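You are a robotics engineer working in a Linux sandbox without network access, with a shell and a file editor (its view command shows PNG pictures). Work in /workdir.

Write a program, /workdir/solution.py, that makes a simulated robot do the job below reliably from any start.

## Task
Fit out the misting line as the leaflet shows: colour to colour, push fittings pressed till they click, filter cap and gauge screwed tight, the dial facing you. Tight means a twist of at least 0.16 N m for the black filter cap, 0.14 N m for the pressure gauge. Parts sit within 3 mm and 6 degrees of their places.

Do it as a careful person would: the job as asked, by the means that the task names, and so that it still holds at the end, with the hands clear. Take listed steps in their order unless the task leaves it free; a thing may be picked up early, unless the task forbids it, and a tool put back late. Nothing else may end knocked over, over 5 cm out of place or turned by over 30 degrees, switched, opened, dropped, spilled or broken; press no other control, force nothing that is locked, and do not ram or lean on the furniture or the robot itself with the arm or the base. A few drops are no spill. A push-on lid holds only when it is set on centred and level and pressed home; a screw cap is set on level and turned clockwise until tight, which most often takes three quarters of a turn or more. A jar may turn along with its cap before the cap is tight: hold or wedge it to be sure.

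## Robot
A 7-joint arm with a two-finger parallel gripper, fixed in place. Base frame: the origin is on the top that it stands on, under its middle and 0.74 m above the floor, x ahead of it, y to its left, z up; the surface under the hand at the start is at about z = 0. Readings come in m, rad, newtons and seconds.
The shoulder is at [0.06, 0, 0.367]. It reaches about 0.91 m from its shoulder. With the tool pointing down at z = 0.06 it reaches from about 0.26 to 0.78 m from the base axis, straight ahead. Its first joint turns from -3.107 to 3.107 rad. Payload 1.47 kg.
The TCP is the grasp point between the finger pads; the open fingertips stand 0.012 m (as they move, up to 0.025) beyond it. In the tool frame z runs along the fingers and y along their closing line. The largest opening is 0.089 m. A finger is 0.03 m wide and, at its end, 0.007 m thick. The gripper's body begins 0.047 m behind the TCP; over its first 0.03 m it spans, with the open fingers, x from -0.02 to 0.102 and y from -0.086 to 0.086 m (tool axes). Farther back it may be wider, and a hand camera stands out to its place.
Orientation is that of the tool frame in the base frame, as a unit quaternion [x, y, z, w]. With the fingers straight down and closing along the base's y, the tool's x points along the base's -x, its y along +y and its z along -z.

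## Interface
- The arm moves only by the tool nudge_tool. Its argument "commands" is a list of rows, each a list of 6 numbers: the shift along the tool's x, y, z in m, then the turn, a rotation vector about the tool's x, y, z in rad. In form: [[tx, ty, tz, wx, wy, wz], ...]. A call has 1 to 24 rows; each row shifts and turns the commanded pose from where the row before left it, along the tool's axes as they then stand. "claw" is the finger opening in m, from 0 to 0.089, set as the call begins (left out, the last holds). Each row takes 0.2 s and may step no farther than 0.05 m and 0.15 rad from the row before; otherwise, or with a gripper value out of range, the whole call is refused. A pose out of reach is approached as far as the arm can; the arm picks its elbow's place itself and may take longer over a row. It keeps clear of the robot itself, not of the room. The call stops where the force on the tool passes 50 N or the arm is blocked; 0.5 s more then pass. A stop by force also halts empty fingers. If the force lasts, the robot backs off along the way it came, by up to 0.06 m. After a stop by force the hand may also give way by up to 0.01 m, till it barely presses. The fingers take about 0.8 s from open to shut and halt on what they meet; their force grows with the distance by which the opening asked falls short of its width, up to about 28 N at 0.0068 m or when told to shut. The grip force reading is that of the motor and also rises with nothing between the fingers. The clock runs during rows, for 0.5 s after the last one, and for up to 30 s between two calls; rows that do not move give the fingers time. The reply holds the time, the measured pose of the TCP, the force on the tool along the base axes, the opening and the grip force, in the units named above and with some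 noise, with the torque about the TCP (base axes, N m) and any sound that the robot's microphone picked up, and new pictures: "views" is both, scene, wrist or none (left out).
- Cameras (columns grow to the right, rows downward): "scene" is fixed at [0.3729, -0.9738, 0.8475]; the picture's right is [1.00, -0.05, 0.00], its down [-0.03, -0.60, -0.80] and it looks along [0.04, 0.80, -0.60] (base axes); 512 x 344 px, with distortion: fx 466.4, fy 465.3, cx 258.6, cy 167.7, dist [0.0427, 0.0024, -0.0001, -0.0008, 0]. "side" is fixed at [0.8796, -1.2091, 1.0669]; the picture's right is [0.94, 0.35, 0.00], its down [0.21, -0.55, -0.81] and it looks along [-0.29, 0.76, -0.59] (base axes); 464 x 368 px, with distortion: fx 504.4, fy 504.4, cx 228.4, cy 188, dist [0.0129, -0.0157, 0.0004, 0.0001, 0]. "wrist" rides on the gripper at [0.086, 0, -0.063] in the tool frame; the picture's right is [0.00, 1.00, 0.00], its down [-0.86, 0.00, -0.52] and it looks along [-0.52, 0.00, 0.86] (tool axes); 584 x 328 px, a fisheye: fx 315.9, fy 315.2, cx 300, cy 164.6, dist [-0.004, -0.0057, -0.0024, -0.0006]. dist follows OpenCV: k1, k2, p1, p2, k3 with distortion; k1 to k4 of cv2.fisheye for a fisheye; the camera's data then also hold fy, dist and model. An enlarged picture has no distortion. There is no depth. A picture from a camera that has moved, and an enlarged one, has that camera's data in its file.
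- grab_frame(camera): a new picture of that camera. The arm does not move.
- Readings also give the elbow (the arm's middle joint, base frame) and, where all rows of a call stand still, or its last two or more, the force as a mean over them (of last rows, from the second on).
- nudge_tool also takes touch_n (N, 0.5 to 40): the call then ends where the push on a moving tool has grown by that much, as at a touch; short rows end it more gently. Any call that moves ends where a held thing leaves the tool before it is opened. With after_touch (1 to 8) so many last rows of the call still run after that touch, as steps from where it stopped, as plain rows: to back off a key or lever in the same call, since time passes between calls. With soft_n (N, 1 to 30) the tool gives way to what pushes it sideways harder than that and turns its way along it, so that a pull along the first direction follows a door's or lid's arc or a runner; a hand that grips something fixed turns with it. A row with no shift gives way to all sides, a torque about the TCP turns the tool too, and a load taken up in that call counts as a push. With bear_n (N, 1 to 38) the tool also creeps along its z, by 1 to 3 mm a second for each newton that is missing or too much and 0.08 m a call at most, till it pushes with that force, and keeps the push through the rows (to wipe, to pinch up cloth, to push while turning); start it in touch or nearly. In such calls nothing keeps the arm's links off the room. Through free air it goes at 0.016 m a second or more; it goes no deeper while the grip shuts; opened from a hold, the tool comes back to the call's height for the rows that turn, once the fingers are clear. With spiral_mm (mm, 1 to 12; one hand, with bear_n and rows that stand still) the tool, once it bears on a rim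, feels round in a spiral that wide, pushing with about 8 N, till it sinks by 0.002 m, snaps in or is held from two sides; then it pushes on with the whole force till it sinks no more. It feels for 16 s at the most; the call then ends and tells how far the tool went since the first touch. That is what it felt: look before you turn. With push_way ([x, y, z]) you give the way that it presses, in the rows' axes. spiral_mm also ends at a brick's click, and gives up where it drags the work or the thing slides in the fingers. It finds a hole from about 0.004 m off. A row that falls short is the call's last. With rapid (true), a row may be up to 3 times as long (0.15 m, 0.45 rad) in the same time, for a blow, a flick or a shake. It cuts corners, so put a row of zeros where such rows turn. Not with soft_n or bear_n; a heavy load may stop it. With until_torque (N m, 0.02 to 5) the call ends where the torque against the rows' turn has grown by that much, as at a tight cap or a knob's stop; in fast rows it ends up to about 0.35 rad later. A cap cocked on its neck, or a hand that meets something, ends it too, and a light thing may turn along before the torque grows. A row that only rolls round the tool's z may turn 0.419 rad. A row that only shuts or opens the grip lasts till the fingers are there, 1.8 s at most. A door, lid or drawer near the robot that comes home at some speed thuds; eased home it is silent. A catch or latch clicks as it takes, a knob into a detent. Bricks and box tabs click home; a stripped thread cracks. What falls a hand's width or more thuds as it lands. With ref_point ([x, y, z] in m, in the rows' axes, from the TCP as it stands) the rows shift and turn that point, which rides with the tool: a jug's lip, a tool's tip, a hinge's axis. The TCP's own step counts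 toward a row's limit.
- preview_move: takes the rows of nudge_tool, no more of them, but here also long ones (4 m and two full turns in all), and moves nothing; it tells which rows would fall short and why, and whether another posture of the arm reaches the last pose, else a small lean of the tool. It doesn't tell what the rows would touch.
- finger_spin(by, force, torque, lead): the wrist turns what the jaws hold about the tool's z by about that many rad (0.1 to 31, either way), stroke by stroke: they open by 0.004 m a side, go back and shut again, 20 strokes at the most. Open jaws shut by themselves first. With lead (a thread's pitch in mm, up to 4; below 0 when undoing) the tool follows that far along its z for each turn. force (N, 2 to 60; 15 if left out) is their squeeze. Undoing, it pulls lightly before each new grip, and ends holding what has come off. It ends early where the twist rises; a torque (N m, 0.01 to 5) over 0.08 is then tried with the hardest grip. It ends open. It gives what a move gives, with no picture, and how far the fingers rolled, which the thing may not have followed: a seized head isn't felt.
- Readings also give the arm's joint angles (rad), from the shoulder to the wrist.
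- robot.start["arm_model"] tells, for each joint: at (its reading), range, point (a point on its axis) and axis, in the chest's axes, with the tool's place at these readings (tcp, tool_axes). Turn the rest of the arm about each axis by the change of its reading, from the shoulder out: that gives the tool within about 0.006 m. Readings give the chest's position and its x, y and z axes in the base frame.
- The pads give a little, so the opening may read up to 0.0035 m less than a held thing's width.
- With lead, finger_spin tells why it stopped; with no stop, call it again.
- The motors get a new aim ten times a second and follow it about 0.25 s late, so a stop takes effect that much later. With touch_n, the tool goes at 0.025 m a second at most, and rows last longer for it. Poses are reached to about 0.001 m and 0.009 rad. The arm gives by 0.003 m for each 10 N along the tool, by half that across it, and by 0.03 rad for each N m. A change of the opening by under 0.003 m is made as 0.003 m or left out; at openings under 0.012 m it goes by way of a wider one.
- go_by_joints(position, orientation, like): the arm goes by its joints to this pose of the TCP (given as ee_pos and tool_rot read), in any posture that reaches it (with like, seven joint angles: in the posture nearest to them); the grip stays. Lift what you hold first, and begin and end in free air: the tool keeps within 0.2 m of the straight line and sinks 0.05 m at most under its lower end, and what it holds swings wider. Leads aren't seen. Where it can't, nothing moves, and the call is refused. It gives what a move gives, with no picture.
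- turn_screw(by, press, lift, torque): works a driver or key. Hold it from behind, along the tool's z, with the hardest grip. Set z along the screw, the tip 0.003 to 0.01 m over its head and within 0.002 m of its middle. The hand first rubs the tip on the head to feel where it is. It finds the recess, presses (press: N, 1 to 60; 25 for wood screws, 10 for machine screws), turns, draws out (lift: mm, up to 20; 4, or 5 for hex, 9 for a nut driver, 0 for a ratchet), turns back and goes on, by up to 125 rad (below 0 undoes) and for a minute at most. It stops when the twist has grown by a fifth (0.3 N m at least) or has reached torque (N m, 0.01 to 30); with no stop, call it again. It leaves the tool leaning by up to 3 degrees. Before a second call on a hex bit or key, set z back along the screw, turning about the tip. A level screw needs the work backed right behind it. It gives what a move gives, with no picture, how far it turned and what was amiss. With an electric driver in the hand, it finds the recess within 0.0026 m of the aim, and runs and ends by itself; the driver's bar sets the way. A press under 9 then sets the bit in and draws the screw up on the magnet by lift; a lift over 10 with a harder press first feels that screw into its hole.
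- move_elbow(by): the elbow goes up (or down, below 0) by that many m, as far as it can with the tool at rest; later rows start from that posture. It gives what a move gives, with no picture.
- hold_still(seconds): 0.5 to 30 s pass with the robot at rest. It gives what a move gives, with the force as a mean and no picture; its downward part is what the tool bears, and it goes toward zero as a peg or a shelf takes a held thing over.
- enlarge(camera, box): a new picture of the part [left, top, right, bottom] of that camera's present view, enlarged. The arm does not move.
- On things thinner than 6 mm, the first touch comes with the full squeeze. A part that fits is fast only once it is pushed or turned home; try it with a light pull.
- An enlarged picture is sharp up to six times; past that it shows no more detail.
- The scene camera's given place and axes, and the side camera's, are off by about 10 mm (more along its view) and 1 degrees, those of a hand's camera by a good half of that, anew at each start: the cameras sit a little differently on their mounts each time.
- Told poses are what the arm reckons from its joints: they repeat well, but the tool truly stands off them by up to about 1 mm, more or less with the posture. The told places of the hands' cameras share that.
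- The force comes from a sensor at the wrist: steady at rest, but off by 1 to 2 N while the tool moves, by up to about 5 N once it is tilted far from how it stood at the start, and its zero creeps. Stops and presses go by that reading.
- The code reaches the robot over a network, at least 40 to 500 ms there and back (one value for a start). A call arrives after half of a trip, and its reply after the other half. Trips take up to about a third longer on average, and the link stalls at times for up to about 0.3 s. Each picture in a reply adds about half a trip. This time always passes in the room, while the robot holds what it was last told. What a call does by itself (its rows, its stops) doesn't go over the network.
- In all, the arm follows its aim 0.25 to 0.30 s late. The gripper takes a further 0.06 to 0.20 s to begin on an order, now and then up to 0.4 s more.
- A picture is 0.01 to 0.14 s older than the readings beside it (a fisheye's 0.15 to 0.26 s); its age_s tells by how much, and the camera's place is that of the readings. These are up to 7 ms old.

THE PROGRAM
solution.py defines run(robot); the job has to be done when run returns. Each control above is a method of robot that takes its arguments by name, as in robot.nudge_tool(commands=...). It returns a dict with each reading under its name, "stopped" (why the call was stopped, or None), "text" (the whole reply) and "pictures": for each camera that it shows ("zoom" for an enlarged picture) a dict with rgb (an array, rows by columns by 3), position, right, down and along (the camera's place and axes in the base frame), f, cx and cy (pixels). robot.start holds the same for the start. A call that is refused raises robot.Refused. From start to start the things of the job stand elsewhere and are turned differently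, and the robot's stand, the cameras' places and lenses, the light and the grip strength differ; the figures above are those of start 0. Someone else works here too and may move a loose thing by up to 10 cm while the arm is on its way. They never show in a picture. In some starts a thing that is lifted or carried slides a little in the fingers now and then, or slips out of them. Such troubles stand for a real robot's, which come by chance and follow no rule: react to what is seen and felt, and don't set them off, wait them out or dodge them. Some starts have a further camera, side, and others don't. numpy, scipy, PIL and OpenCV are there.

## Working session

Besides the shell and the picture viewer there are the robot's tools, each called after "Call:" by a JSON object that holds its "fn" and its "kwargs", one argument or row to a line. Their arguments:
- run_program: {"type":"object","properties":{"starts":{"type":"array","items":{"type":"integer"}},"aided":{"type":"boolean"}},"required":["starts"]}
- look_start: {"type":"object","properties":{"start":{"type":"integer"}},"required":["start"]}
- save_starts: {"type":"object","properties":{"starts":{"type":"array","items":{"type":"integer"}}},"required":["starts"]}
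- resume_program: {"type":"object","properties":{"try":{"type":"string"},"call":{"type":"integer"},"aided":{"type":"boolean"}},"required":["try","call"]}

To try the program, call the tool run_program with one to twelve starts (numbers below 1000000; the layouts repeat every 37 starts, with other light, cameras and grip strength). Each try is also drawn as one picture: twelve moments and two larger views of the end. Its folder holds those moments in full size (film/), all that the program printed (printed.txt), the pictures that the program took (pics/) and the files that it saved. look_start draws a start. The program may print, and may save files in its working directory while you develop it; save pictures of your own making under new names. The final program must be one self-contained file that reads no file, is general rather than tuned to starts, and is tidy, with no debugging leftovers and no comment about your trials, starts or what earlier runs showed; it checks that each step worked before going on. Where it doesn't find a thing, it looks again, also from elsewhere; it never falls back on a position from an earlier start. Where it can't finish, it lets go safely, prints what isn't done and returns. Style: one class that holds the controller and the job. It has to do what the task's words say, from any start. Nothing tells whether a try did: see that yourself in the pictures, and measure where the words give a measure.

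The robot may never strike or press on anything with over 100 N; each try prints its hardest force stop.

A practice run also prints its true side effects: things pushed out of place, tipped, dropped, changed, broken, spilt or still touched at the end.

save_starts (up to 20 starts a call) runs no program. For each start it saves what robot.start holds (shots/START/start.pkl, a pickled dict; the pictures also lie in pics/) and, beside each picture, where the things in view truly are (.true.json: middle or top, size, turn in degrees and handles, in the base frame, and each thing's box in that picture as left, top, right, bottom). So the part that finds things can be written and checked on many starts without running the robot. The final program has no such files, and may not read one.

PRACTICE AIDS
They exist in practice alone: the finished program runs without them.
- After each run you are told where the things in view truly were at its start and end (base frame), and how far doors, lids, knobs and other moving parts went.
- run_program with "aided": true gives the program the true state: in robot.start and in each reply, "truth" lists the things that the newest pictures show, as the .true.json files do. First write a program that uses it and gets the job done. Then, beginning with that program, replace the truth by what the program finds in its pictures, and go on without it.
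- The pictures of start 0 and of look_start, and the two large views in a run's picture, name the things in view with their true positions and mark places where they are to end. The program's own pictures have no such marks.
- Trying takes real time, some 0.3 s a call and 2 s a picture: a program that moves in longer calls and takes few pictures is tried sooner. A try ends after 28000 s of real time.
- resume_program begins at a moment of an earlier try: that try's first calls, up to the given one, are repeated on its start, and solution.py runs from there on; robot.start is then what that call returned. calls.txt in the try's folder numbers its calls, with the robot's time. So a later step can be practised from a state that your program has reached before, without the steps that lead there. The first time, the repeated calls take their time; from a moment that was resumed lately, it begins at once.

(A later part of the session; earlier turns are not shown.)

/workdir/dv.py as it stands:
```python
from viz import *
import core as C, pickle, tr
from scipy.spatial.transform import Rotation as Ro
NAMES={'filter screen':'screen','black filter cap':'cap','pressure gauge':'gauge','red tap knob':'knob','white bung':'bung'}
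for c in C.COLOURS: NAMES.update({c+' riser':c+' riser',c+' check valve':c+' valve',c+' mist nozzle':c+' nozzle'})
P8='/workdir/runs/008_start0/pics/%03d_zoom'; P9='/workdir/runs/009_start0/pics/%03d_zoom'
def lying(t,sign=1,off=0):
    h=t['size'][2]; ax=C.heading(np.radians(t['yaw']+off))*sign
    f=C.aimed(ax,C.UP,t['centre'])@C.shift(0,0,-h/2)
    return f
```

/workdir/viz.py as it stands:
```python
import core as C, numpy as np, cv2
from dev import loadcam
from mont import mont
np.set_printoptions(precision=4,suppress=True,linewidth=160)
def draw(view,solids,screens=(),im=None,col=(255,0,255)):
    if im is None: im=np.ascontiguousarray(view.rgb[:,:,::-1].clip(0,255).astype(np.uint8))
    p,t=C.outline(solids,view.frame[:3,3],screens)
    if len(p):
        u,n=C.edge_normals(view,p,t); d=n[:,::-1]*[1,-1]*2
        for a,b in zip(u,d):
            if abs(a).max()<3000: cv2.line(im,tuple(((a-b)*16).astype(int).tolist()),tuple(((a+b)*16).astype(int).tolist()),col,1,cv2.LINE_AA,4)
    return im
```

```bash
cd /workdir && cat src/e_robot.py src/f_grasps.py
```

```text
# ---------------------------------------------------------------- the robot

FULL_OPENING = 0.089
JOINT_POINTS = np.array([[60, 0, 367], [60, 0, 367], [60, 0, 660], [112.5, 0, 660], [35, 0, 1002.5], [35, 0, 1002.5],
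                         [-41, 0, 1099.5], [-41, 0, 1249.3]]) * MM
JOINT_RANGES = np.array([[-3.05, 3.05], [-2.02, 2.05], [-3.05, 3.05], [-0.05, 3.15], [-3.05, 3.05], [-1.65, 3.1],
                         [-3.05, 3.05]])
# Balls round the links of the upright arm: the joint that carries it, middle and radius in mm.
ARM_BALLS = np.array([
    (1, 60, 0, 367, 68), (1, 60, 80, 367, 60), (1, 60, 70, 450, 62), (1, 60, 0, 510, 56), (2, 70, 0, 590, 56),
    (2, 112, 0, 660, 60), (3, 112, -70, 660, 55), (3, 55, -60, 710, 55), (3, 35, -5, 780, 52), (4, 35, 0, 840, 48),
    (4, 35, -25, 895, 48), (4, 35, -45, 950, 46), (4, 35, -60, 1002, 46), (5, 35, 25, 1002, 52), (5, -41, 0, 970, 46),
    (5, -5, 0, 1005, 48), (5, -41, 0, 1040, 44), (6, -41, 0, 1085, 44)])
HAND_BALLS = np.array([(0, 0, -110, 52), (0, 0, -55, 52), (0, 0, 0, 35), (92, 0, -76, 24)])
STAND = [block((-125, -125, 0), (145, 215, 100)), lathe([(100, 0, "any"), (100, 66, "any"), (430, 66, "any"),
                                                         (430, 0, "any")], shift(0.06, 0, 0), 20)]
POST = [block((-125, 145, 100), (-65, 205, 1000), step=100)]
MOUNT = pose(np.c_[[0, 1, 0], [-0.8556, 0, -0.5177], [-0.5177, 0, 0.8556]], (0.0855, 0, -0.063))


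def knuckle_swing(opening):
    return np.arcsin((35.465 - (88.9 - opening / MM) / 2) / 55)


def finger_tip(opening):
    """How far the fingertips stand beyond the TCP."""
    return (55 * np.cos(knuckle_swing(opening)) - 30) * MM


@lru_cache(None)
def hand_shape(opening_mm):
    """The hand in the tool frame; the finger ends come first."""
    half, tip = opening_mm / 2, finger_tip(opening_mm * MM) / MM
    swing = knuckle_swing(opening_mm * MM)
    shape = [block((-15.5, s * half, tip - 21), (15.5, s * (half + 7), tip), step=4) for s in (1, -1)]
    for s in (1, -1):
        knuckle = shift(0, s * 0.035, -0.091) @ turn(-s * swing * EAST)
        shape += [block((-15.5, s * half, tip - 40), (15.5, s * (half + 14), tip - 21), step=6),
                  block((-16, s * half, tip - 55), (16, s * (half + 22), tip - 39), step=7),
                  block((-16, s * (half + 5), tip - 69), (16, s * (half + 33), tip - 52), step=8),
                  block((-7, s * -6, 0), (7, s * 24, 48), frame=knuckle)]
    return shape + [
        block((-24, -53, -80), (24, 53, -47)), block((-32, -53, -115), (32, 53, -80), step=14),
        block((-39, -50, -150), (39, 50, -115), step=14), block((-61, -22, -130), (-36, 22, -73), step=14),
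        block((-14, -14, -30), (14, 14, 0), frame=MOUNT), block((-7, 0, -28), (7, 85, -12), frame=MOUNT)]


@lru_cache(None)
def hand_points(opening_mm):
    """Points on the hand, and the margin that each keeps for the coarseness of the model."""
    ends, rest = hull_points(hand_shape(opening_mm)[:2]), hull_points(hand_shape(opening_mm)[2:])
    return np.vstack([ends, rest]), np.r_[np.zeros(len(ends)), 4 * MM * ramp(rest[:, 2], 0, -0.06)]


def hand_gaps(frames, opening, obstacles, reach=0.015):
    """How far the hand, at each of frames, keeps off the obstacles."""
    points, margins = hand_points(round(opening / MM))
    return (distance(obstacles, carry_each(frames, points), reach + 4 * MM) - margins).min(1)


def link_frames(joints):
    """For rows of joint angles: the turn and the joint point of every link, then those of the tool."""
    rot, point = np.tile(np.eye(3), (len(joints), 1, 1)), np.tile(JOINT_POINTS[0], (len(joints), 1))
    rots, points = [], []
    for j, angle in enumerate(joints.T[..., None]):
        a, b = ((0, 1), (2, 0))[j % 2]
        cos, sin, first, second, rot = np.cos(angle), np.sin(angle), rot[..., a], rot[..., b], rot.copy()
        rot[..., a], rot[..., b] = cos * first + sin * second, cos * second - sin * first
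        rots.append(rot)
        points.append(point)
        point = point + rot @ (JOINT_POINTS[j + 1] - JOINT_POINTS[j])
    return np.stack(rots + [rot * [-1, -1, 1]], 1), np.stack(points + [point], 1)


def tool_frames(joints):
    rots, points = link_frames(np.atleast_2d(joints))
    frames = np.tile(np.eye(4), (len(rots), 1, 1))
    frames[:, :3, :3], frames[:, :3, 3] = rots[:, -1], points[:, -1]
    return frames


def jacobians(rots, points):
    axes = np.stack([rots[:, j, :, 2 - j % 2] for j in range(7)], 1)
    return np.concatenate([np.cross(axes, points[:, -1:] - points[:, :-1]), axes], 2).transpose(0, 2, 1)


def arm_balls(rots, points):
    link = ARM_BALLS[:, 0]
    return points[:, link] + np.einsum("nbij,bj->nbi", rots[:, link], ARM_BALLS[:, 1:4] * MM - JOINT_POINTS[link])


def solve_joints(frames, joints, rounds=30, relax=1.0):
    """Joint angles that bring the tool to frames, starting from joints, and what each misses by."""
    joints, scale = np.array(joints, float), np.repeat([1, 0.3], 3)
    for left in range(rounds, -1, -1):
        rots, points = link_frames(joints)
        spin = Rotation.from_matrix(frames[:, :3, :3] @ rots[:, -1].transpose(0, 2, 1)).as_rotvec()
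        error = np.c_[frames[:, :3, 3] - points[:, -1], spin] * scale
        if not left:
            return joints, np.linalg.norm(error, axis=1)
        jacobian = jacobians(rots, points) * scale[:, None]
        drift = np.clip(joints, *(JOINT_RANGES.T + [[0.4], [-0.4]])) - joints
        drift[:, 2] -= 0.1 * joints[:, 2]
        drift *= 0.5 * relax * (left > 6)
        push = np.linalg.solve(jacobian @ jacobian.transpose(0, 2, 1) + 1e-4 * np.eye(6),
                               error[..., None] - jacobian @ drift[..., None])
        step = drift + (jacobian.transpose(0, 2, 1) @ push)[..., 0]
        joints += step / np.maximum(1, 2 * abs(step).max(1, keepdims=True))
        if relax:
            joints[:, ::2] = wrap(joints[:, ::2])
        joints[:, 1::2] = np.clip(joints[:, 1::2], *JOINT_RANGES[1::2].T)


def moved_joints(joints, frames):
    """Joint angles at frames that lie near the tool's pose at joints, without a change of posture."""
    return solve_joints(frames, np.broadcast_to(joints, (len(frames), 7)), 12, 0)


def arm_gaps(joints, obstacles):
    """How far the arm's links keep off the obstacles, the bench, the robot's stand and the robot itself."""
    rots, points = link_frames(joints)
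    balls, radii = arm_balls(rots, points), ARM_BALLS[:, 4] * MM
    hand = HAND_BALLS[:, :3] * MM @ rots[:, -1].transpose(0, 2, 1) + points[:, -1:]
    room = np.minimum(distance(obstacles + STAND, balls[:, 8:], 0.12), balls[:, 8:, 2]) - radii[8:]
    post = distance(POST, balls, 0.12) - radii - 0.015
    wrist = np.linalg.norm(balls[:, 11:, None] - balls[:, None, :5], axis=3) - radii[11:, None] - radii[:5]
    folded = np.linalg.norm(hand[:, :, None] - balls[:, None, :12], axis=3) - HAND_BALLS[:, 3:] * MM - radii[:12]
    return np.min([gaps.reshape(len(joints), -1).min(1) for gaps in (room, post, wrist, folded)], axis=0)


def strain(joints, obstacles):
    """The cost of postures: near joint limits, stretched out, twisted or close to something."""
    margins = np.minimum(joints - JOINT_RANGES[:, 0], JOINT_RANGES[:, 1] - joints) + [0, 0, 0, 0.1, 0, 0, 0]
    gaps = arm_gaps(joints, obstacles)
    cost = (ramp(margins, 0.5, 0.1).sum(1) + 1.5 * ramp(gaps, 0.05, 0.01) + ramp(joints[:, 3], 0.8, 0.3)
            + 0.15 * abs(joints[:, 2]) + 0.1 * abs(joints[:, 4]))
    return np.where((margins.min(1) > 0.12) & (gaps > 0.01) & (joints[:, 3] > 0.3), cost, np.inf)


def postures(frames, obstacles, now):
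    """The best joint angles for each of frames and their cost, infinite where there are none."""
    seeds = np.array([(-0.7 * swing, 0.2, swing, 1.9, roll, 1, 0)
                      for swing in (-0.8, 0, 0.8) for roll in (-1.5, 0, 1.5, 3)])
    wrists = carry_each(frames, -0.25 * UP[None])[:, 0]
    seeds = seeds + np.arctan2(wrists[:, 1], wrists[:, 0] - JOINT_POINTS[0, 0])[:, None, None] * np.eye(7)[0]
    joints, miss = solve_joints(np.repeat(frames, seeds.shape[1], 0), seeds.reshape(-1, 7))
    cost = np.where(miss < 1e-3, strain(joints, obstacles) + 0.02 * abs(joints - now).sum(1), np.inf)
    best = cost.reshape(len(frames), -1).argmin(1) + np.arange(len(frames)) * seeds.shape[1]
    return joints[best], cost[best]


# ---------------------------------------------------------------- grasps

PITCHES = np.radians(np.arange(-165, 181, 15))
BENCH = [block((-2000, -2000, -100), (2000, 2000, 0), step=2000)]


def pinches(name):
    """Ways to pinch a part: closing direction, middle and half length of the line of touch, width, cost."""
    ways = []
    for low, high, radius, cost in PARTS[name].bands:
        touch = 8 * EAST if low == high else (high - low) / 2 * UP
        ways.append((NORTH, (low + high) / 2 * UP * MM, touch * MM, 2 * radius * MM, cost))
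    if name == "gauge":
        ways += [(np.array([0, np.cos(a), np.sin(a)]), middle_of(name), 8 * MM * EAST, 44 * MM, 0.5)
                 for a in (-0.8, -0.4, 0.4, 0.8)]
    elif length_of(name) < 0.07:
        ways.append((UP, middle_of(name), 4 * MM * EAST, length_of(name), 0.8))
    return ways


@lru_cache(None)
def grasps_of(name):
    """Tool poses in the part's frame at which the pads hold it and the hand touches it nowhere else."""
    found = []
    for way, (closing, middle, touch, width, cost) in enumerate(pinches(name)):
        tip, line = finger_tip(width), middle + np.linspace(-1, 1, 17)[:, None] * touch
        points, margins = hand_points(round(width / MM))
        for index, pitch in enumerate(PITCHES):
            base = pose(pos=middle) @ turn(pitch * closing) @ pose(np.c_[-EAST, closing, np.cross(closing, EAST)])
            for side, depth in itertools.product((0, -4, 4, -8, 8, -11, 11), (3, 4.5, 6, 8, 10, 13)):
                frame = base @ shift(side * MM, 0, depth * MM - tip)
                local = carry(inverse(frame), line)
                inside = np.minimum(15 * MM - abs(local[:, 0]), tip - local[:, 2])
                held = np.mean(inside > 1.5 * MM) * 2 * np.linalg.norm(touch)
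                if held > 5 * MM and inside.max() > 3.5 * MM and (
                        distance(SHAPES[name], carry(frame, points), 5 * MM) - margins).min() > -0.7 * MM:
                    price = cost + ramp(held, 0.013, 0.004) + 0.6 * ramp(inside.mean(), 0.008, 0.001) + 0.01 * abs(side)
                    found += [SimpleNamespace(frame=frame, width=width, opening=min(width + slack, FULL_OPENING),
                                              cost=price + extra, family=way * len(PITCHES) + index)
                              for slack, extra in ((14 * MM, 0), (7 * MM, 0.5))]
    return sorted(found, key=lambda grasp: grasp.cost)


def like(name, frame, other):
    """A part's pose, turned about the part's own axis to match another one if that makes no difference."""
    return frame if name == "gauge" else aimed(frame[:3, 2], other[:3, 0], frame[:3, 3])


def spun(frame):
    """A pose turned every way about its axis, at no cost."""
    return [(frame @ turn(roll * UP), 0) for roll in np.arange(24) * np.pi / 12]


def twins(name, frame):
    """Poses in which a resting part looks the same, each with the cost of gripping it that way."""
    axis = frame[:3, 2]
    if name == "gauge":
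        return [(frame @ turn(roll * UP), 0) for roll in (0, np.pi)]
    if abs(axis[2]) > 0.7:
        return spun(frame)
    return [(aimed(axis, UP, frame[:3, 3]) @ turn((roll + lean) * UP), 2 * abs(lean))
            for roll in (0, np.pi) for lean in (0, -0.25, 0.25, -0.5, 0.5)]


def stances(grasps, poses, obstacles, supports, now, hover):
    """What each grasp costs at each of a part's poses, which come with costs of their own.

    The table holds lower bounds from the arm's postures. Its function best(g) also weighs how close
    the hand comes to things, and gives the least cost of grasp g and the index of that pose.
    """
    frames = np.array([frame for frame, _ in poses]) @ np.array([grasp.frame for grasp in grasps])[:, None]
    corners = np.array([[(x, side * (grasp.width / 2 + 7 * MM), finger_tip(grasp.width))
                         for x in (-15.5 * MM, 15.5 * MM) for side in (1, -1)] for grasp in grasps])
    low = np.einsum("gpj,gcj->gpc", frames[:, :, 2, :3], corners).min(2) + frames[:, :, 2, 3]
    usable = (low > 1.3 * MM) & (frames[:, :, 2, 3] - 0.15 * frames[:, :, 2, 2] > 0.06) & (frames[:, :, 2, 2] < 0.15)
    bounds, joints = np.full(usable.shape, np.inf), np.zeros(usable.shape + (7,))
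    rows, columns = np.nonzero(usable)
    if len(rows):
        families = np.array([grasp.family for grasp in grasps])
        _, first, group = np.unique(families[rows] * len(poses) + columns, return_index=True, return_inverse=True)
        samples = frames[rows[first], columns[first]]
        angles, cost = postures(samples, obstacles, now)
        above, miss = solve_joints(shift(0, 0, hover) @ samples, angles, 8, 0)
        cost = np.where((miss < 1e-3) & np.isfinite(strain(above, obstacles)), cost, np.inf)
        cost += 0.6 * np.arccos(np.clip(-samples[:, 2, 2], -1, 1)) ** 2 + 0.3 * ramp(samples[:, 2, 0], 0, -1)
        bounds[rows, columns], joints[rows, columns] = cost[group], angles[group]
        bounds += [cost for _, cost in poses]

    @lru_cache(None)
    def best(g):
        least = (np.inf, None)
        for p in np.argsort(bounds[g]):
            if bounds[g, p] >= least[0] - 0.1:
                break
            cost = bounds[g, p] + crowding(frames[g, p], grasps[g], obstacles + STAND, supports)
            least = (cost, p) if cost < least[0] else least
        return least

    return SimpleNamespace(bounds=bounds, frames=frames, joints=joints, best=best)


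def crowding(frame, grasp, obstacles, supports):
    """The cost of how close the hand comes to obstacles as it comes down to frame and shuts; supports may be near."""
    gap = np.inf
    for heights, opening in (([0], grasp.opening), ([0], grasp.width), ([0.015, 0.035], grasp.opening)):
        frames = np.array([shift(0, 0, height) @ frame for height in heights])
        gap = min(gap, hand_gaps(frames, opening, obstacles).min())
        if gap < MM or hand_gaps(frames[:1], opening, supports, 2 * MM)[0] < 1.2 * MM:
            return np.inf
    return 0.5 * ramp(gap, 0.015, 0.005) + 1.5 * ramp(gap, 0.005, 0.001)


def cheapest(grasps, *tables, patience=150):
    """The grasp that costs least over the tables, as far as patience goes after the first: its cost and index."""
    bounds = np.array([grasp.cost for grasp in grasps]) + sum(table.bounds.min(1) for table in tables)
    least = (np.inf, None)
    for g in np.argsort(bounds):
        patience -= least[1] is not None
        if bounds[g] >= least[0] - 0.1 or patience < 0:
            break
        cost = grasps[g].cost
        for table in tables:
            cost += table.best(g)[0] if cost < least[0] else 0
        least = (cost, g) if cost < least[0] else least
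    return least
```

```bash
cd /workdir && cat src/g_fitter.py
```

```text
# ---------------------------------------------------------------- the job

HOVER = 0.05
STILL = [0.0] * 6
SURVEY = [0.06 * EAST + 0.42 * heading(angle) for angle in (0.7, 0, -0.7)]
# Where the camera looks for loose parts, in the line's frame, and from how high.
LOOKOUTS = [(x, y, height) for height in (0.5, 0.35) for y in (0.05, -0.17) for x in (-0.25, 0.25, 0)]
# For calibration: the first of three ports in view, from how far, at what lean and from which side.
SIGHTINGS = [(3, 0.5, 0, 0), (0, 0.22, 0, 0), (2, 0.26, 0.5, 0), (4, 0.26, 0.6, -np.pi / 2), (0, 0.26, 0.6, np.pi / 2),
             (2, 0.26, 0.6, np.pi), (3, 0.22, 0, np.pi), (3, 0.5, 0, np.pi)]
LEVEL = [3 * MM, 3 * MM, 0, 0, 0, 0]


def slab(height):
    return [block((-2000, -2000, 0), (2000, 2000, height / MM), step=2000)]


def floats(values):
    return [float(value) for value in values]


class Fitter:
    """Drives the robot, keeps what is known of the bench and fits the parts. Mishaps are RuntimeErrors."""

    def __init__(self, robot):
        self.robot = robot
        self.heard = []
        self.read(robot.start)
        self.lens = make_view(robot.start["pictures"]["wrist"])
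        self.mount = inverse(self.tool) @ self.lens.told
        self.correction, self.balance = np.eye(4), 1
        self.line = self.leaflet = None
        self.fixed, self.holder = [], []
        self.unseen = slab(0.28)
        self.places = {}
        self.fitted = []
        self.held = None
        self.chance = np.random.default_rng(0)

    def things(self, *without):
        """The solids of all that is known to stand on the bench, but for the named parts."""
        return self.fixed + self.holder + [solid for name, frame in self.places.items() if name not in without
                                           for solid in placed(SHAPES[name], frame)]

    def note_line(self, line):
        self.line = line
        self.fixed = placed(LINE + SURROUNDS, line) + placed(LEAFLET, self.leaflet)
        self.places.update({name: line @ shift(x * MM, 0, 0) for name, x in PORTS.items()})

    # ------------------------------------------------------------ moving

    def read(self, reply):
        self.tool = pose(Rotation.from_quat(reply["tool_rot"]).as_matrix(), reply["ee_pos"])
        self.joints, self.opening = np.array(reply["joint angles"]), reply["opening"]
        self.wrench = np.r_[reply.get("mean force", reply["wrist_force"]), reply["ft_torque"]]
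        self.heard.append(str(reply.get("heard", "")))
        return reply["stopped"]

    def nudge(self, rows, **options):
        return self.read(self.robot.nudge_tool(commands=[floats(row) for row in rows], **options))

    def claw(self, opening):
        for _ in range(3):
            if not self.nudge([STILL], claw=float(opening)) and self.opening > opening - 3.5 * MM:
                return

    def glide(self, target, **options):
        """Move in a straight line; returns why the move was stopped, if it was."""
        step = twist(inverse(self.tool) @ target)
        count = int(max(np.linalg.norm(step[:3]) / 0.03, np.linalg.norm(step[3:]) / 0.12)) + 1
        rows = [np.r_[step[:3] @ turn(step[3:] * k / count)[:3, :3], step[3:]] / count for k in range(count)] + [STILL]
        for first in range(0, len(rows), 24):
            stopped = self.nudge(rows[first:first + 24], **options)
            if stopped:
                return stopped

    def settle(self, target, within=0.4 * MM, point=np.zeros(3), **options):
        """Move through free air until a point of the tool is where target puts it."""
        for _ in range(4):
            if self.glide(target, **options):
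                raise RuntimeError("the hand met something")
            if np.linalg.norm(carry(self.tool, point) - carry(target, point)) < within:
                return
        if np.linalg.norm(self.tool[:3, 3] - target[:3, 3]) > within + 2 * MM:
            raise RuntimeError("a pose is out of reach")

    def gaps(self, joints, obstacles):
        """How far the arm, the hand and its load keep off things in each of these postures."""
        points = hand_points(round(min(self.opening, FULL_OPENING) / MM))[0][::3]
        if self.held:
            points = np.vstack([points, carry(self.held.frame, hull_points(SHAPES[self.held.name])[::9])])
        hand = distance(obstacles + STAND + POST + BENCH, carry_each(tool_frames(joints), points), 0.03)
        return np.minimum(hand.min(1), arm_gaps(joints, obstacles) + 0.01)

    def overhead(self, frame, joints):
        """The lowest pose straight above frame from which the arm can swing clear of loose things, and its joints."""
        frames = np.array([shift(0, 0, height) @ frame for height in np.arange(0, 0.27, 0.02)])
        angles, miss = moved_joints(joints, frames)
        things = self.things() + self.unseen
        reached = np.logical_and.accumulate(np.r_[True, ((miss < 1e-3) & np.isfinite(strain(angles, things)))[1:]])
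        clear = self.gaps(angles[reached], things + slab(0.125)) > 0.022
        index = clear.argmax() if clear.any() else reached.sum() - 1
        return frames[index], angles[index]

    def route(self, first, last):
        """Postures between which the joints can run evenly with nothing in the way."""
        for height in (0.125, 0.07, 0.0):
            things = self.things() + self.unseen + slab(height)
            need = min(0.02, self.gaps(np.array([first, last]), things).min() - 0.003)
            for attempt in range(150 if need > 0.008 or not height else 0):
                vias = first + np.linspace(0, 1, 2 + min(attempt, 1 + attempt % 2))[1:-1, None] * (last - first)
                if attempt:
                    vias += self.chance.normal(0, min(attempt / 100, 0.7), vias.shape)
                    raised = shift(0, 0, self.chance.uniform(0, 0.25)) @ tool_frames(vias)
                    vias = np.clip(solve_joints(raised, vias, 4, 0)[0], *(JOINT_RANGES.T + [[0.15], [-0.15]]))
                path = np.vstack([first, vias, last])
                if all(self.gaps(np.vstack([np.linspace(a, b, 2 + int(abs(b - a).max() / pitch))
                                            for a, b in zip(path, path[1:])]), things).min() > need
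                       for pitch in (0.4, 0.05)):
                    return path
        raise RuntimeError("no free way for the arm")

    def travel(self, frame, joints):
        """Rise, swing over to above frame and come down to it."""
        above, _ = self.overhead(self.tool, self.joints)
        if above[2, 3] > self.tool[2, 3] + MM:
            self.glide(above)
        last = self.overhead(frame, joints)[1]
        for _ in range(4):
            path = self.route(self.joints, last)
            try:
                for a, b in zip(path, path[1:]):
                    for angles in np.linspace(a, b, 2 + int(abs(b - a).max() / 0.8))[1:]:
                        self.swing(angles)
            except self.robot.Refused:
                continue
            return self.settle(frame, 2 * MM)
        raise RuntimeError("the arm refuses the way")

    def swing(self, joints):
        frame = tool_frames(joints)[0]
        quaternion = Rotation.from_matrix(frame[:3, :3]).as_quat()
        if self.read(self.robot.go_by_joints(position=floats(frame[:3, 3]), orientation=floats(quaternion),
                                             like=floats(joints))):
            raise RuntimeError("the arm was stopped on its way")

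    # ------------------------------------------------------------ looking

    def view_of(self, picture):
        view = make_view(picture, self.correction, self.balance)
        view.tool = view.told @ inverse(self.mount)
        view.hand = placed(hand_shape(round(min(self.opening, FULL_OPENING) / MM))[:-2], view.tool)
        return view

    def wide(self):
        view = self.view_of(self.robot.grab_frame(camera="wrist")["pictures"]["wrist"])
        load = placed(SHAPES[self.held.name], view.tool @ self.held.frame) if self.held else []
        view.hidden = covered(view, view.hand + load)
        return view

    def lens_at(self, tool):
        return SimpleNamespace(**{**vars(self.lens), "frame": tool @ self.mount @ self.correction})

    def zoom(self, point, half):
        """An enlarged view of what lies within half of a point, or None if the camera doesn't see the point."""
        lens = self.lens_at(self.tool)
        pixel, size = project(lens, point), np.array(lens.rgb.shape[1::-1])
        if not framed(lens, pixel):
            return None
        side = int(np.clip(2 * half * pixels_per_metre(lens, point), 80, size[1]))
        corner = np.clip(pixel - side / 2, 0, size - side).astype(int)
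        box = [int(edge) for edge in (*corner, *(corner + side))]
        return self.view_of(self.robot.enlarge(camera="wrist", box=box)["pictures"]["zoom"])

    def look_at(self, point, reach, lean=0.0, sides=None, without=()):
        """Bring the camera to reach from a point, leaning from the vertical towards the best of sides."""
        sides = spaced(0, 2 * np.pi, 0.4) if sides is None else sides
        cameras = [aimed(-np.cos(lean) * UP - np.sin(lean) * heading(side), heading(side - np.pi / 2), point)
                   for side in sides]
        frames = np.array([camera @ shift(0, 0, -reach) @ inverse(self.mount) for camera in cameras])
        things = self.things() + self.unseen
        joints, cost = postures(frames, things, self.joints)
        cost += 0.1 * abs(joints - self.joints).sum(1)
        cost += [2 * ~in_sight(point[None] + 0.01 * UP, (frame @ self.mount)[:3, 3], self.things(*without))[0]
                 for frame in frames]
        cost[self.gaps(joints, things) < 0.025] = np.inf
        if np.isinf(cost.min()):
            return False
        self.travel(frames[cost.argmin()], joints[cost.argmin()])
        return True

    def survey(self):
        """Find the line and the leaflet from high up."""
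        views = []
        for point in sorted(SURVEY, key=lambda p: p[1] * -np.sign(self.tool[1, 3])) + [
                0.06 * EAST + r * heading(angle) for r in (0.5, 0.3) for angle in (-1.1, -0.35, 0.35, 1.1)]:
            if self.look_at(point, 0.55, sides=bearing(point - 0.06 * EAST) + np.array([0, np.pi])):
                views.append(self.wide())
            if len(views) >= len(SURVEY):
                self.balance = white_balance([view.rgb for view in views])
                for view in views:
                    view.balance, view.cache = self.balance, {}
                line = find_line(views)
                if line is not None:
                    self.leaflet, self.unseen = find_leaflet(views, line), slab(0.12)
                    return self.note_line(line)
        raise RuntimeError("the line is not to be seen")

    def calibrate(self):
        """Find how the camera truly sits on the hand, and the line's exact pose, by sighting the ports all round."""
        shots, away = [], bearing(self.line[:3, 1])
        for first, reach, lean, side in SIGHTINGS:
            names = list(PORTS)[first:first + 3]
            middle = top_of(names[1], self.places[names[1]])
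            if self.look_at(middle, reach, lean, away + side + np.linspace(-0.9, 0.9, 7), names):
                view = self.zoom(middle, 0.095)
                shots += [(view, name) for name in names]
        for radius in (0.016, 0.003):
            sightings = []
            for view, name in shots:
                view.frame = view.told @ self.correction
                fit = best_fit(SHAPES[name], [self.places[name]], view, self.things(name) + view.hand, radius, LEVEL)
                if fit.merit > 0.55:
                    point = top_of(name, shift(PORTS[name] * MM, 0, 0))
                    sightings.append((view, point, project(view, top_of(name, fit.frame))))
            if len(sightings) < 9:
                raise RuntimeError("the ports are not to be made out")
            self.correction, line, self.miss = camera_correction(sightings, self.line)
            self.note_line(line)

    def measure(self, name):
        """Correct a part's pose from an enlarged view. Returns the view, or None if the part isn't there."""
        frame = self.places[name]
        view = self.zoom(centre_of(name, frame), length_of(name) / 2 + 0.018)
        if view:
            fit = best_fit(SHAPES[name], [frame], view, self.things(name) + view.hand, 0.008, slack_of(name))
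            if fit.merit > 0.5:
                self.places[name] = like(name, fit.frame, frame)
                return view

    def examine(self, name):
        """Measure a part that may lie askew from two sides."""
        sights, sides = [], spaced(0, 2 * np.pi, 0.4)
        for _ in range(2):
            if self.look_at(centre_of(name, self.places[name]), 0.24, 0.45, sides, [name]):
                view = self.measure(name)
                sights += [(view, self.things(name) + view.hand)] if view else []
                sides = sides[np.cos(sides - bearing(-(self.tool @ self.mount)[:3, 2])) < 0.1]
        if sights:
            frame = self.places[name]
            fitted, _ = refine(SHAPES[name], frame, sights, [3 * MM] * 3 + [0.15] * 3, shift(centre_of(name, frame)))
            self.places[name] = like(name, fitted, frame)

    def scan(self):
        """From where the camera is, forget loose parts that are gone and pick out those that are missing."""
        view = self.wide()
        loose = [name for name in PARTS if name not in self.fitted and not (self.held and self.held.name == name)]
        for name in [name for name in loose if name in self.places]:
            frame, screens = self.places[name], self.things(name) + view.hand + STAND
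            points = carry(frame, hull_points(SHAPES[name])[::25])
            shown = framed(view, project(view, points), 10) & in_sight(points, view.frame[:3, 3], screens)
            if shown.mean() > 0.7 and np.linalg.norm(points[0] - view.frame[:3, 3]) < 0.33 and (
                    slide_search(SHAPES[name], frame, view, screens, 3 * MM)[0] < 0.45 and not self.measure(name)):
                del self.places[name]
        for paint in dict.fromkeys(PARTS[name].paint for name in loose if name not in self.places):
            names = [name for name in loose if PARTS[name].paint == paint]
            pixels = spots(view, paint, 0.045 if paint == "black" else 0.022, self.explained(view))
            points = on_level(view, pixels, 0.02)
            near = (abs(carry(inverse(self.line), points)[:, :2]) < [0.6, 0.42]).all(1) & (points[:, 0] > -0.08)
            for pixel in pixels[near & framed(view, pixels, 12)][:len(names) + 2]:
                if any(name not in self.places for name in names) and not self.explained(view)[pixel[1], pixel[0]]:
                    self.identify(names, view, pixel)

    def explained(self, view):
        """The mask of the pixels that show known things other than wood."""
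        solids = [solid for solid in self.things() if solid.section is not None or solid.bounds[1, 2] > 0.03]
        return covered(view, solids + STAND + POST) | view.hidden

    def identify(self, names, wide, pixel):
        """See which of the named parts shows at a pixel of a wide view, and note its pose."""
        point, fits = on_level(wide, pixel, 0.02), {}
        view = self.zoom(point, 0.065)
        tops = [solid for solid in placed([BOARD], self.line) + self.holder
                if distance([solid], point * [1, 1, 0] + 0.005 * UP) < 0.008]
        for name in names if view else ():
            guesses = [shift(on_level(wide, pixel, middle[2]) - middle) @ frame
                       for floor in [0] + [round(solid.bounds[1, 2], 3) for solid in tops]
                       for frame in rest_poses(name, floor) for middle in [carry(frame, middle_of(name))]]
            fits[name] = best_fit(SHAPES[name], guesses, view, self.fixed + view.hand, 0.025, slack_of(name))
        name = max(fits, key=lambda name: fits[name].merit, default=None)
        if name and fits[name].merit > (0.75 if name in self.places else 0.55):
            self.places[name] = fits[name].frame
            self.note_holder()

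    def note_holder(self):
        """The holder lies under the risers for as long as two of them stand in it."""
        standing = [(50 * MM * offset, self.places[name][:3, 3]) for offset, name in
                    ((-1, "green riser"), (0, "blue riser"), (1, "yellow riser"))
                    if name in self.places and name not in self.fitted and self.places[name][2, 2] > 0.9]
        if len(standing) > 1:
            (near, first), (far, last) = standing[0], standing[-1]
            if abs(np.linalg.norm(last - first) - (far - near)) < 6 * MM:
                self.holder = placed(HOLDER, level_pose(*first[:2], bearing(last - first)) @ shift(-near, 0, 0))

    def search(self, names, near=None):
        """Look from one place after another until the named parts are found."""
        points = [(carry(self.line, [x, y, 0]), height) for x, y, height in LOOKOUTS]
        for point, height in ([] if near is None else [(near * [1, 1, 0], 0.35)]) + points:
            if all(name in self.places for name in names):
                return
            if self.look_at(point, height):
                self.scan()

    # ------------------------------------------------------------ carrying

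    def seat(self, name, above=0.0):
        return self.line @ shift(0, 0, above) @ PARTS[name].seat

    def bench_table(self, name, grasps, poses):
        return stances(grasps, poses, self.things(name), BENCH, self.joints, HOVER)

    def line_table(self, name, grasps):
        part = PARTS[name]
        return stances(grasps, spun(self.seat(name, part.short)), self.things(name, part.base),
                       placed(SHAPES[part.base], self.places[part.base]), self.joints, part.travel + 0.02)

    def layovers(self, name, onward):
        """Resting poses on a free spot of the bench, each with the cost of going on to the line from there."""
        points = carry(self.line, [(x, y, 0.01) for x in spaced(-0.1, 0.4, 0.03) for y in spaced(-0.17, 0.14, 0.03)])
        room = distance(self.things(name) + STAND, points, 0.13) - 0.2 * abs(np.linalg.norm(points, axis=1) - 0.5)
        rests = rest_poses(name, 0)
        rests = [frame for frame in rests if frame[2, 2] > 0.9 and frame[2, 3] < MM] + rests[::1 + len(rests) // 8]
        rests = [shift(points[room.argmax()] * [1, 1, 0]) @ frame for frame in rests]
        grasps, poses = grasps_of(name), []
        for rest in rests:
            cost, _ = cheapest(grasps, self.bench_table(name, grasps, twins(name, rest)), onward, patience=10)
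            if np.isfinite(cost):
                poses += [(frame, cost + extra) for frame, extra in twins(name, rest)]
        return poses

    def fetch(self, name):
        """Pick a part up, by way of a layover if it can't go straight to its place."""
        grasps = grasps_of(name)
        if name == "gauge":
            self.examine(name)
        source, target = self.bench_table(name, grasps, twins(name, self.places[name])), self.line_table(name, grasps)
        cost, g = cheapest(grasps, source, target)
        if cost > 6:
            poses = self.layovers(name, target)
            detour, h = cheapest(grasps, source, self.bench_table(name, grasps, poses)) if poses else (np.inf, None)
            if detour - 3 < cost:
                self.pick(name, grasps[h], source, h)
                return self.put_down(poses)
        if g is None:
            raise RuntimeError(f"no way to take hold of the {name}")
        self.pick(name, grasps[g], source, g)

    def pick(self, name, grasp, table, g):
        """Take a part with a planned grasp and lift it."""
        p = table.best(g)[1]
        relative = inverse(self.places[name]) @ table.frames[g, p]
        before = centre_of(name, self.places[name])
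        self.claw(grasp.opening)
        self.travel(shift(0, 0, HOVER) @ table.frames[g, p], table.joints[g, p])
        self.scan()
        if name in self.places and not self.measure(name):
            del self.places[name]
        if name not in self.places or np.linalg.norm(centre_of(name, self.places[name]) - before) > 8 * MM:
            raise RuntimeError(f"the {name} is not where it was")
        frame = self.places[name] @ relative
        if hand_gaps(frame[None], grasp.opening, self.things(name))[0] < 0:
            raise RuntimeError(f"there is no room round the {name}")
        self.settle(shift(0, 0, 0.03) @ frame, MM, touch_n=6)
        self.settle(frame, 0.5 * MM, touch_n=6)
        self.claw(0)
        if abs(self.opening - grasp.width) > 4 * MM:
            self.claw(grasp.opening)
            raise RuntimeError(f"the grip on the {name} failed")
        self.held = SimpleNamespace(name=name, frame=inverse(relative), width=self.opening, opening=grasp.opening)
        del self.places[name]
        if self.glide(shift(0, 0, 0.03) @ self.tool, touch_n=15):
            raise RuntimeError(f"the {name} is caught")
        self.inspect()

    def inspect(self):
        """Measure how the held part sits in the fingers."""
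        held = self.held
        view = self.zoom(centre_of(held.name, self.tool @ held.frame), length_of(held.name) / 2 + 0.012)
        pinch = (finger_tip(held.width) - 8 * MM) * UP
        for swings, radius in (([0], 3 * MM), (np.arange(-1.5, 1.6, 0.12), 0.015)):
            if view and self.opening > held.width - 4 * MM:
                fit = best_fit(SHAPES[held.name], [view.tool @ about(pinch, a * NORTH) @ held.frame for a in swings],
                               view, view.hand, radius, [2 * MM, 0.5 * MM, 2 * MM, 0.02, 0.08, 0.02], view.tool)
                if fit.merit > 0.5:
                    held.frame = like(held.name, inverse(view.tool) @ fit.frame, held.frame)
                    return
        if self.opening < held.width - 4 * MM:
            self.held = None
            raise RuntimeError(f"the {held.name} has slipped out")

    def grasp(self):
        held = self.held
        return SimpleNamespace(frame=inverse(held.frame), width=held.width, opening=held.opening, family=0)

    def bring(self, table, hover):
        """Carry the held part to above the best pose of a table. Returns that pose, or None if there is none."""
        p = table.best(0)[1]
        if p is not None:
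            self.travel(shift(0, 0, hover) @ table.frames[0, p], table.joints[0, p])
            return table.frames[0, p] @ self.held.frame

    def let_go(self):
        held, self.held = self.held, None
        self.places[held.name] = self.tool @ held.frame
        self.claw(held.opening)
        self.glide(shift(0, 0, 0.04) @ self.tool, touch_n=8)

    def put_down(self, poses):
        """Set the held part down gently in the best of poses."""
        goal = self.bring(self.bench_table(self.held.name, [self.grasp()], poses), HOVER)
        if goal is None:
            raise RuntimeError(f"no place to put the {self.held.name} down")
        self.inspect()
        self.settle(shift(0, 0, 3 * MM) @ goal @ inverse(self.held.frame), MM, touch_n=5)
        for _ in range(3):
            if self.glide(shift(0, 0, -1.5 * MM) @ self.tool, touch_n=2):
                break
        self.let_go()

    def sight_base(self, name):
        """Where the middle of the top of the part's base is, measured from close by."""
        base = PARTS[name].base
        shape, frame, others = SHAPES[base], self.places[base], self.things(base)
        points, spot = carry(frame, hull_points(shape)), top_of(base, frame)
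        points = points[points[:, 2] > spot[2] - 0.012][::4]
        options, home = [], self.tool
        for offset in [np.zeros(3)] + [0.025 * heading(angle) for angle in spaced(0, 2 * np.pi, 0.8)]:
            tool = shift(offset) @ home
            lens, load = self.lens_at(tool), placed(SHAPES[name], tool @ self.held.frame)
            screens = others + load + placed(hand_shape(round(self.held.width / MM)), tool)[:-2]
            shown = in_sight(points, lens.frame[:3, 3], screens) & framed(lens, project(lens, points), 10)
            joints, miss = moved_joints(self.joints, tool[None])
            if not offset.any() or (miss[0] < 1e-3 and self.gaps(joints, self.things())[0] > 6 * MM):
                options.append((shown.mean() - 6 * np.linalg.norm(offset), tool))
        for _, tool in sorted(options, key=lambda option: -option[0])[:3]:
            self.settle(tool, 3 * MM)
            view = self.zoom(spot, shape[0].half[0] + 0.012)
            if view:
                load = placed(SHAPES[name], view.tool @ self.held.frame)
                fit = best_fit(shape, [frame], view, others + load + view.hand, 4 * MM, LEVEL)
                if fit.merit > 0.5:
                    return top_of(base, fit.frame)
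        return spot

    def present(self, name):
        """Hold the part true just over its base."""
        part = PARTS[name]
        goal = self.bring(self.line_table(name, [self.grasp()]), part.travel - part.short + 0.02)
        if goal is None:
            return False
        top = self.sight_base(name)
        entry = pose(goal[:3, :3], np.r_[top[:2], self.seat(name, part.travel)[2, 3]])
        for height in (0.008, 0.002):
            self.inspect()
            self.settle(shift(0, 0, height) @ entry @ inverse(self.held.frame), 0.3 * MM, self.held.frame[:3, 3], touch_n=5)
        return True
```

```bash
cd /workdir && cat devrun.py solution.py build.sh
```

```text
"""dev wrapper: logging, checkpoints"""
import sys,time,pickle,os,traceback,glob,json
sys.path.insert(0,'/workdir')
import core as C, numpy as np, cv2
from viz import draw
np.set_printoptions(precision=4,suppress=True,linewidth=200)
NAMES={'filter screen':'screen','black filter cap':'cap','pressure gauge':'gauge','red tap knob':'knob','white bung':'bung'}
for c in C.COLOURS: NAMES.update({c+' riser':c+' riser',c+' check valve':c+' valve',c+' mist nozzle':c+' nozzle'})
LOG=open('log.txt','w',buffering=1)
T0=time.time()
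def log(*a): print(*a,file=LOG)
SKIP=('stopped','text','clock','ee_pos','tool_rot','wrist_force','ft_torque','opening','gripper_force','joint angles','elbow',"joints allow a turn about the tool's z of",'chest position','chest axes','truth','pictures','arm_model','mean force')
class Proxy:
    def __init__(s,robot,n=0): s.r=robot; s.start=robot.start; s.Refused=robot.Refused; s.n=n; s.truth={}; s.real=0; s.last=robot.start
    def __getattr__(s,k):
        f=getattr(s.r,k)
        def call(**a):
            t=time.time()
            try: r=f(**a)
            except s.Refused as e: log('   REFUSED',k,e,np.array(a.get('like',0)).round(2)); raise
            s.real+=time.time()-t; s.n+=1
            for x in r.get('truth',[]) or []: s.truth[NAMES.get(x['name'],x['name'])]=x
            if k in('enlarge','grab_frame'): log('  #%d %s %s'%(s.n,k,a.get('box','')))
            else:
                s.last=r
                o={q:v for q,v in a.items() if q not in('commands','position','orientation','like')}
                if 'like' in a: o['q']=r['joint angles']; o['dq']=float(abs(np.array(a['like'])-r['joint angles']).max().round(2))
                if 'commands' in a: o['sum']=(np.sum(a['commands'],0)*1000).round(1).tolist()
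                log('  #%d t%.0f %s'%(s.n,r['clock'],k[:5]),o,(np.array(r['ee_pos'])*1000).round(1),'F',r.get('mean force',r['wrist_force']),r['ft_torque'],'op',r['opening'],r['stopped'] or '',{q:v for q,v in r.items() if q not in SKIP and not q.startswith('stop')} or '')
            return r
        return call
_best=C.best_fit
CUR=[None]; COUNT=[0]
def best_fit(shape,guesses,view,screens,*a,**k):
    f=_best(shape,guesses,view,screens,*a,**k); me=CUR[0]
    name=next((n for n,s in C.SHAPES.items() if s is shape),None) or '?'
    log('    fit',name,'m%.2f p%.2f s%.2f'%(f.merit,getattr(f,'paint',0),getattr(f,'support',0)),(f.frame[:3,3]*1000).round(1),f.frame[:3,2].round(3))
    if f.merit>0.4 or len(guesses)<15:
        COUNT[0]+=1
        cv2.imwrite('fit_%04d_%03d_%s.jpg'%(me.robot.n,COUNT[0],name.replace(' ','_')),draw(view,C.placed(shape,f.frame),screens))
    return f
C.best_fit=best_fit
def traced(cls,names):
    for n in names:
        if not hasattr(cls,n): continue
        def mk(n,f):
            def g(s,*a,**k):
                t=time.time(); r0=s.robot.real
                log('>',n,*[x for x in a if isinstance(x,(str,float,int))])
                try: return f(s,*a,**k)
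                except RuntimeError as e: log('!',n,e); raise
                finally:
                    d=time.time()-t
                    if d>3: log('<',n,'%.1fs (robot %.1fs)'%(d,s.robot.real-r0))
            return g
        setattr(cls,n,mk(n,getattr(cls,n)))
def save(f,tag):
    d={k:v for k,v in vars(f).items() if k not in('robot',)}
    pickle.dump((f.robot.n,d),open('ck_%s.pkl'%tag.replace(' ','_'),'wb')); log('CHECKPOINT',tag,f.robot.n)
def make(robot,ck=None):
    if ck is None: f=C.Fitter(Proxy(robot))
    else:
        n,d=pickle.load(open(ck,'rb')); f=C.Fitter.__new__(C.Fitter); vars(f).update(d); f.robot=Proxy(robot,n)
        if 'ee_pos' in robot.start: f.read(robot.start)
    CUR[0]=f; return f
def errors(f):
    out=[]
    for n,fr in f.places.items():
        if n in f.robot.truth:
            c=C.carry(fr,[0,0,C.length_of(n)/2]); out.append('%s %s'%(n,((c-f.robot.truth[n]['centre'])*1000).round(0).astype(int)))
    return '; '.join(out)
import sys; sys.path.insert(0,'/workdir')
from devrun import *
traced(C.Fitter,'survey calibrate search scan identify look_at travel route examine fetch pick put_down present inspect sight_base layovers'.split())
def run(robot):
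    f=make(robot)
    try:
        f.survey(); f.calibrate()
        print('cor',C.twist(f.correction)*1000,'miss %.2f'%(f.miss*1000),'line',f.line[:3,3],np.degrees(C.bearing(f.line[:3,0])))
        f.search(list(C.PARTS)); f.unseen=[]
        print('missing',[n for n in C.PARTS if n not in f.places]); print(errors(f)); save(f,'found')
        for name in ('gauge',):
            for k in range(3):
                if not f.held: f.fetch(name)
            print(f.present(name)); save(f,'pre '+name)
    except Exception: print(traceback.format_exc()[-900:])
    print('real %.0f robot %.0f calls %d'%(time.time()-T0,f.robot.real,f.robot.n))
#!/bin/bash
cd /workdir; python3 - <<'P'
import glob
open('core.py','w').write(''.join(open(f).read() for f in sorted(glob.glob('src/[a-z]_*.py'))).rstrip()+'\n')
P
```

```bash
cd /workdir && cat viz.py mont.py tr.py t15.py; ls runs | tail -20; ls shots | head -3; ls shots/0 shots/0/pics; python3 -c "
import json;d=json.load(open('shots/0/pics/000_scene.true.json'));print(json.dumps(d)[:3000])"
```

```text
import core as C, numpy as np, cv2
from dev import loadcam
from mont import mont
np.set_printoptions(precision=4,suppress=True,linewidth=160)
def draw(view,solids,screens=(),im=None,col=(255,0,255)):
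    if im is None: im=np.ascontiguousarray(view.rgb[:,:,::-1].clip(0,255).astype(np.uint8))
    p,t=C.outline(solids,view.frame[:3,3],screens)
    if len(p):
        u,n=C.edge_normals(view,p,t); d=n[:,::-1]*[1,-1]*2
        for a,b in zip(u,d):
            if abs(a).max()<3000: cv2.line(im,tuple(((a-b)*16).astype(int).tolist()),tuple(((a+b)*16).astype(int).tolist()),col,1,cv2.LINE_AA,4)
    return im
import sys,cv2,numpy as np
def mont(files,out,cols=3,w=None,rot=False,scale=1.0,label=True):
    ims=[]
    for f in files:
        im=cv2.imread(f) if isinstance(f,str) else f.copy()
        if rot: im=np.ascontiguousarray(im[::-1,::-1])
        if scale!=1: im=cv2.resize(im,None,fx=scale,fy=scale,interpolation=cv2.INTER_CUBIC if scale>1 else cv2.INTER_AREA)
        if label and isinstance(f,str): cv2.putText(im,f.split('/')[-1][:-4],(3,14),cv2.FONT_HERSHEY_SIMPLEX,0.5,(255,0,255),1)
        ims.append(im)
    H=max(i.shape[0] for i in ims);W=max(i.shape[1] for i in ims)
    rows=(len(ims)+cols-1)//cols
    o=np.zeros((rows*H,cols*W,3),np.uint8)
    for k,i in enumerate(ims):
        r,c=divmod(k,cols); o[r*H:r*H+i.shape[0],c*W:c*W+i.shape[1]]=i
    cv2.imwrite(out,o)
if __name__=='__main__':
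    import argparse
    a=argparse.ArgumentParser();a.add_argument('files',nargs='+');a.add_argument('-o',default='/workdir/v/m.png');a.add_argument('-c',type=int,default=3);a.add_argument('-r',action='store_true');a.add_argument('-s',type=float,default=1)
    a=a.parse_args(); mont(a.files,a.o,a.c,rot=a.r,scale=a.s)
import json,glob,pickle
def truth(s):
    T={}
    for f in sorted(glob.glob(f'/workdir/shots/{s}/pics/*.true.json')):
        for t in json.load(open(f))['things']:
            T[t['name']]=t
    return T
def start(s): return pickle.load(open(f'/workdir/shots/{s}/start.pkl','rb'))
from dv import *
import time,sys,types
n,d=pickle.load(open(sys.argv[1],'rb')); f=C.Fitter.__new__(C.Fitter); vars(f).update(d)
for name in C.PARTS:
    if name not in f.places: continue
    t=time.time(); G=C.grasps_of(name); t1=time.time()
    a=f.bench_table(name,G,C.twins(name,f.places[name])); t2=time.time()
    b=f.line_table(name,G); t3=time.time()
    c,g=C.cheapest(G,a,b); t4=time.time()
    print(name,len(G),'t %.1f %.1f %.1f %.1f'%(t1-t,t2-t1,t3-t2,t4-t3),'cost %.2f'%c,end=' ')
    if g is not None:
        pa,pb=a.best(g),b.best(g); print('g %.2f w%.0f o%.0f'%(G[g].cost,G[g].width*1e3,G[g].opening*1e3),(G[g].frame[:3,3]*1e3).round(0),'pick %.2f tilt %.0f camup %.1f'%(pa[0],np.degrees(np.arccos(-a.frames[g,pa[1],2,2])),a.frames[g,pa[1],2,0]),'place %.2f tilt %.0f camup %.1f'%(pb[0],np.degrees(np.arccos(-b.frames[g,pb[1],2,2])),b.frames[g,pb[1],2,0]))
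    else:
        t=time.time(); P=f.layovers(name,b); print([round(c,1) for _,c in P],C.cheapest(G,a,f.bench_table(name,G,P)),time.time()-t)
    f.places[name]=f.seat(name)@C.turn(np.pi/2*C.UP); f.fitted.append(name)
009_start0
010_start0
010_start1
010_start10
010_start11
010_start2
010_start3
010_start4
010_start5
010_start6
010_start7
010_start8
010_start9
011_start0
012_start0
013_start0
014_start0
015_start0
016_start0
016_start1
0
1
10
shots/0:
pics
start.pkl

shots/0/pics:
000_scene.json
000_scene.png
000_scene.true.json
000_side.json
000_side.png
000_side.true.json
000_wrist.json
000_wrist.png
000_wrist.true.json
{"time_s": 0.0, "things": [{"name": "filter screen", "centre": [0.322, 0.163, 0.033], "size": [0.03, 0.03, 0.066], "yaw": -127.0, "tilt": 0, "foot_top_z": [0.0, 0.066], "box": [227, 151, 237, 175]}, {"name": "black filter cap", "centre": [0.311, 0.347, 0.016], "size": [0.056, 0.056, 0.032], "yaw": 86.0, "tilt": 0, "foot_top_z": [0.0, 0.032], "box": [220, 127, 237, 144]}, {"name": "pressure gauge", "centre": [0.331, 0.011, 0.021], "size": [0.044, 0.02, 0.07], "yaw": -148.0, "tilt": 90, "foot_top_z": [0.011, 0.031], "box": [224, 189, 243, 207]}, {"name": "red tap knob", "centre": [0.452, 0.231, 0.013], "size": [0.036, 0.036, 0.025], "yaw": -164.0, "tilt": 0, "foot_top_z": [0.0, 0.025], "box": [268, 149, 279, 160]}, {"name": "white bung", "centre": [0.333, 0.232, 0.013], "size": [0.022, 0.022, 0.026], "yaw": 130.0, "tilt": 0, "foot_top_z": [0.0, 0.026], "box": [232, 151, 239, 160]}, {"name": "blue riser", "centre": [0.443, 0.13, 0.046], "size": [0.018, 0.018, 0.074], "yaw": -43.0, "tilt": 0, "foot_top_z": [0.009, 0.083], "box": [269, 154, 276, 173]}, {"name": "yellow riser", "centre": [0.48, 0.096, 0.056], "size": [0.018, 0.018, 0.094], "yaw": -43.0, "tilt":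 0, "foot_top_z": [0.009, 0.103], "box": [283, 155, 290, 180]}, {"name": "green riser", "centre": [0.407, 0.164, 0.066], "size": [0.018, 0.018, 0.114], "yaw": -43.0, "tilt": 0, "foot_top_z": [0.009, 0.123], "box": [257, 137, 263, 167]}, {"name": "blue check valve", "centre": [0.429, -0.239, 0.013], "size": [0.026, 0.026, 0.037], "yaw": 124.0, "tilt": 90, "foot_top_z": [0.0, 0.026], "box": [268, 260, 283, 275]}, {"name": "yellow check valve", "centre": [0.625, -0.143, 0.013], "size": [0.026, 0.026, 0.037], "yaw": -10.0, "tilt": 90, "foot_top_z": [0.0, 0.026], "box": [344, 231, 359, 242]}, {"name": "green check valve", "centre": [0.545, -0.236, 0.013], "size": [0.026, 0.026, 0.037], "yaw": -113.0, "tilt": 90, "foot_top_z": [0.0, 0.026], "box": [319, 259, 332, 275]}, {"name": "blue mist nozzle", "centre": [0.591, -0.06, 0.009], "size": [0.018, 0.018, 0.031], "yaw": -174.0, "tilt": 90, "foot_top_z": [0.0, 0.018], "box": [326, 213, 339, 220]}, {"name": "yellow mist nozzle", "centre": [0.71, 0.003, 0.009], "size": [0.018, 0.018, 0.031], "yaw": 9.0, "tilt": 90, "foot_top_z": [0.0, 0.018], "box": [364, 196, 377, 204]}, {"name": "green mist nozzle", "centre": [0.661, -0.053, 0.009], "size": [0.018, 0.018, 0.031], "yaw": 119.0, "tilt": 90, "foot_top_z": [0.0, 0.018], "box": [352, 209, 364, 220]}, {"name": "riser holder", "centre": [0.473, 0.103, 0.011], "size": [0.22, 0.056, 0.022], "yaw": -43.0, "tilt": 0, "foot_top_z": [0.0, 0.022], "box": [249, 160, 320, 203]}, {"name": "misting leaflet", "centre": [0.612, 0.272, 0.133], "size": [0.42, 0.193, 0.265], "yaw": -45.0, "tilt": 0, "foot_top_z": [0.0, 0.265], "box": [254, 50, 403, 190]}]}
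```

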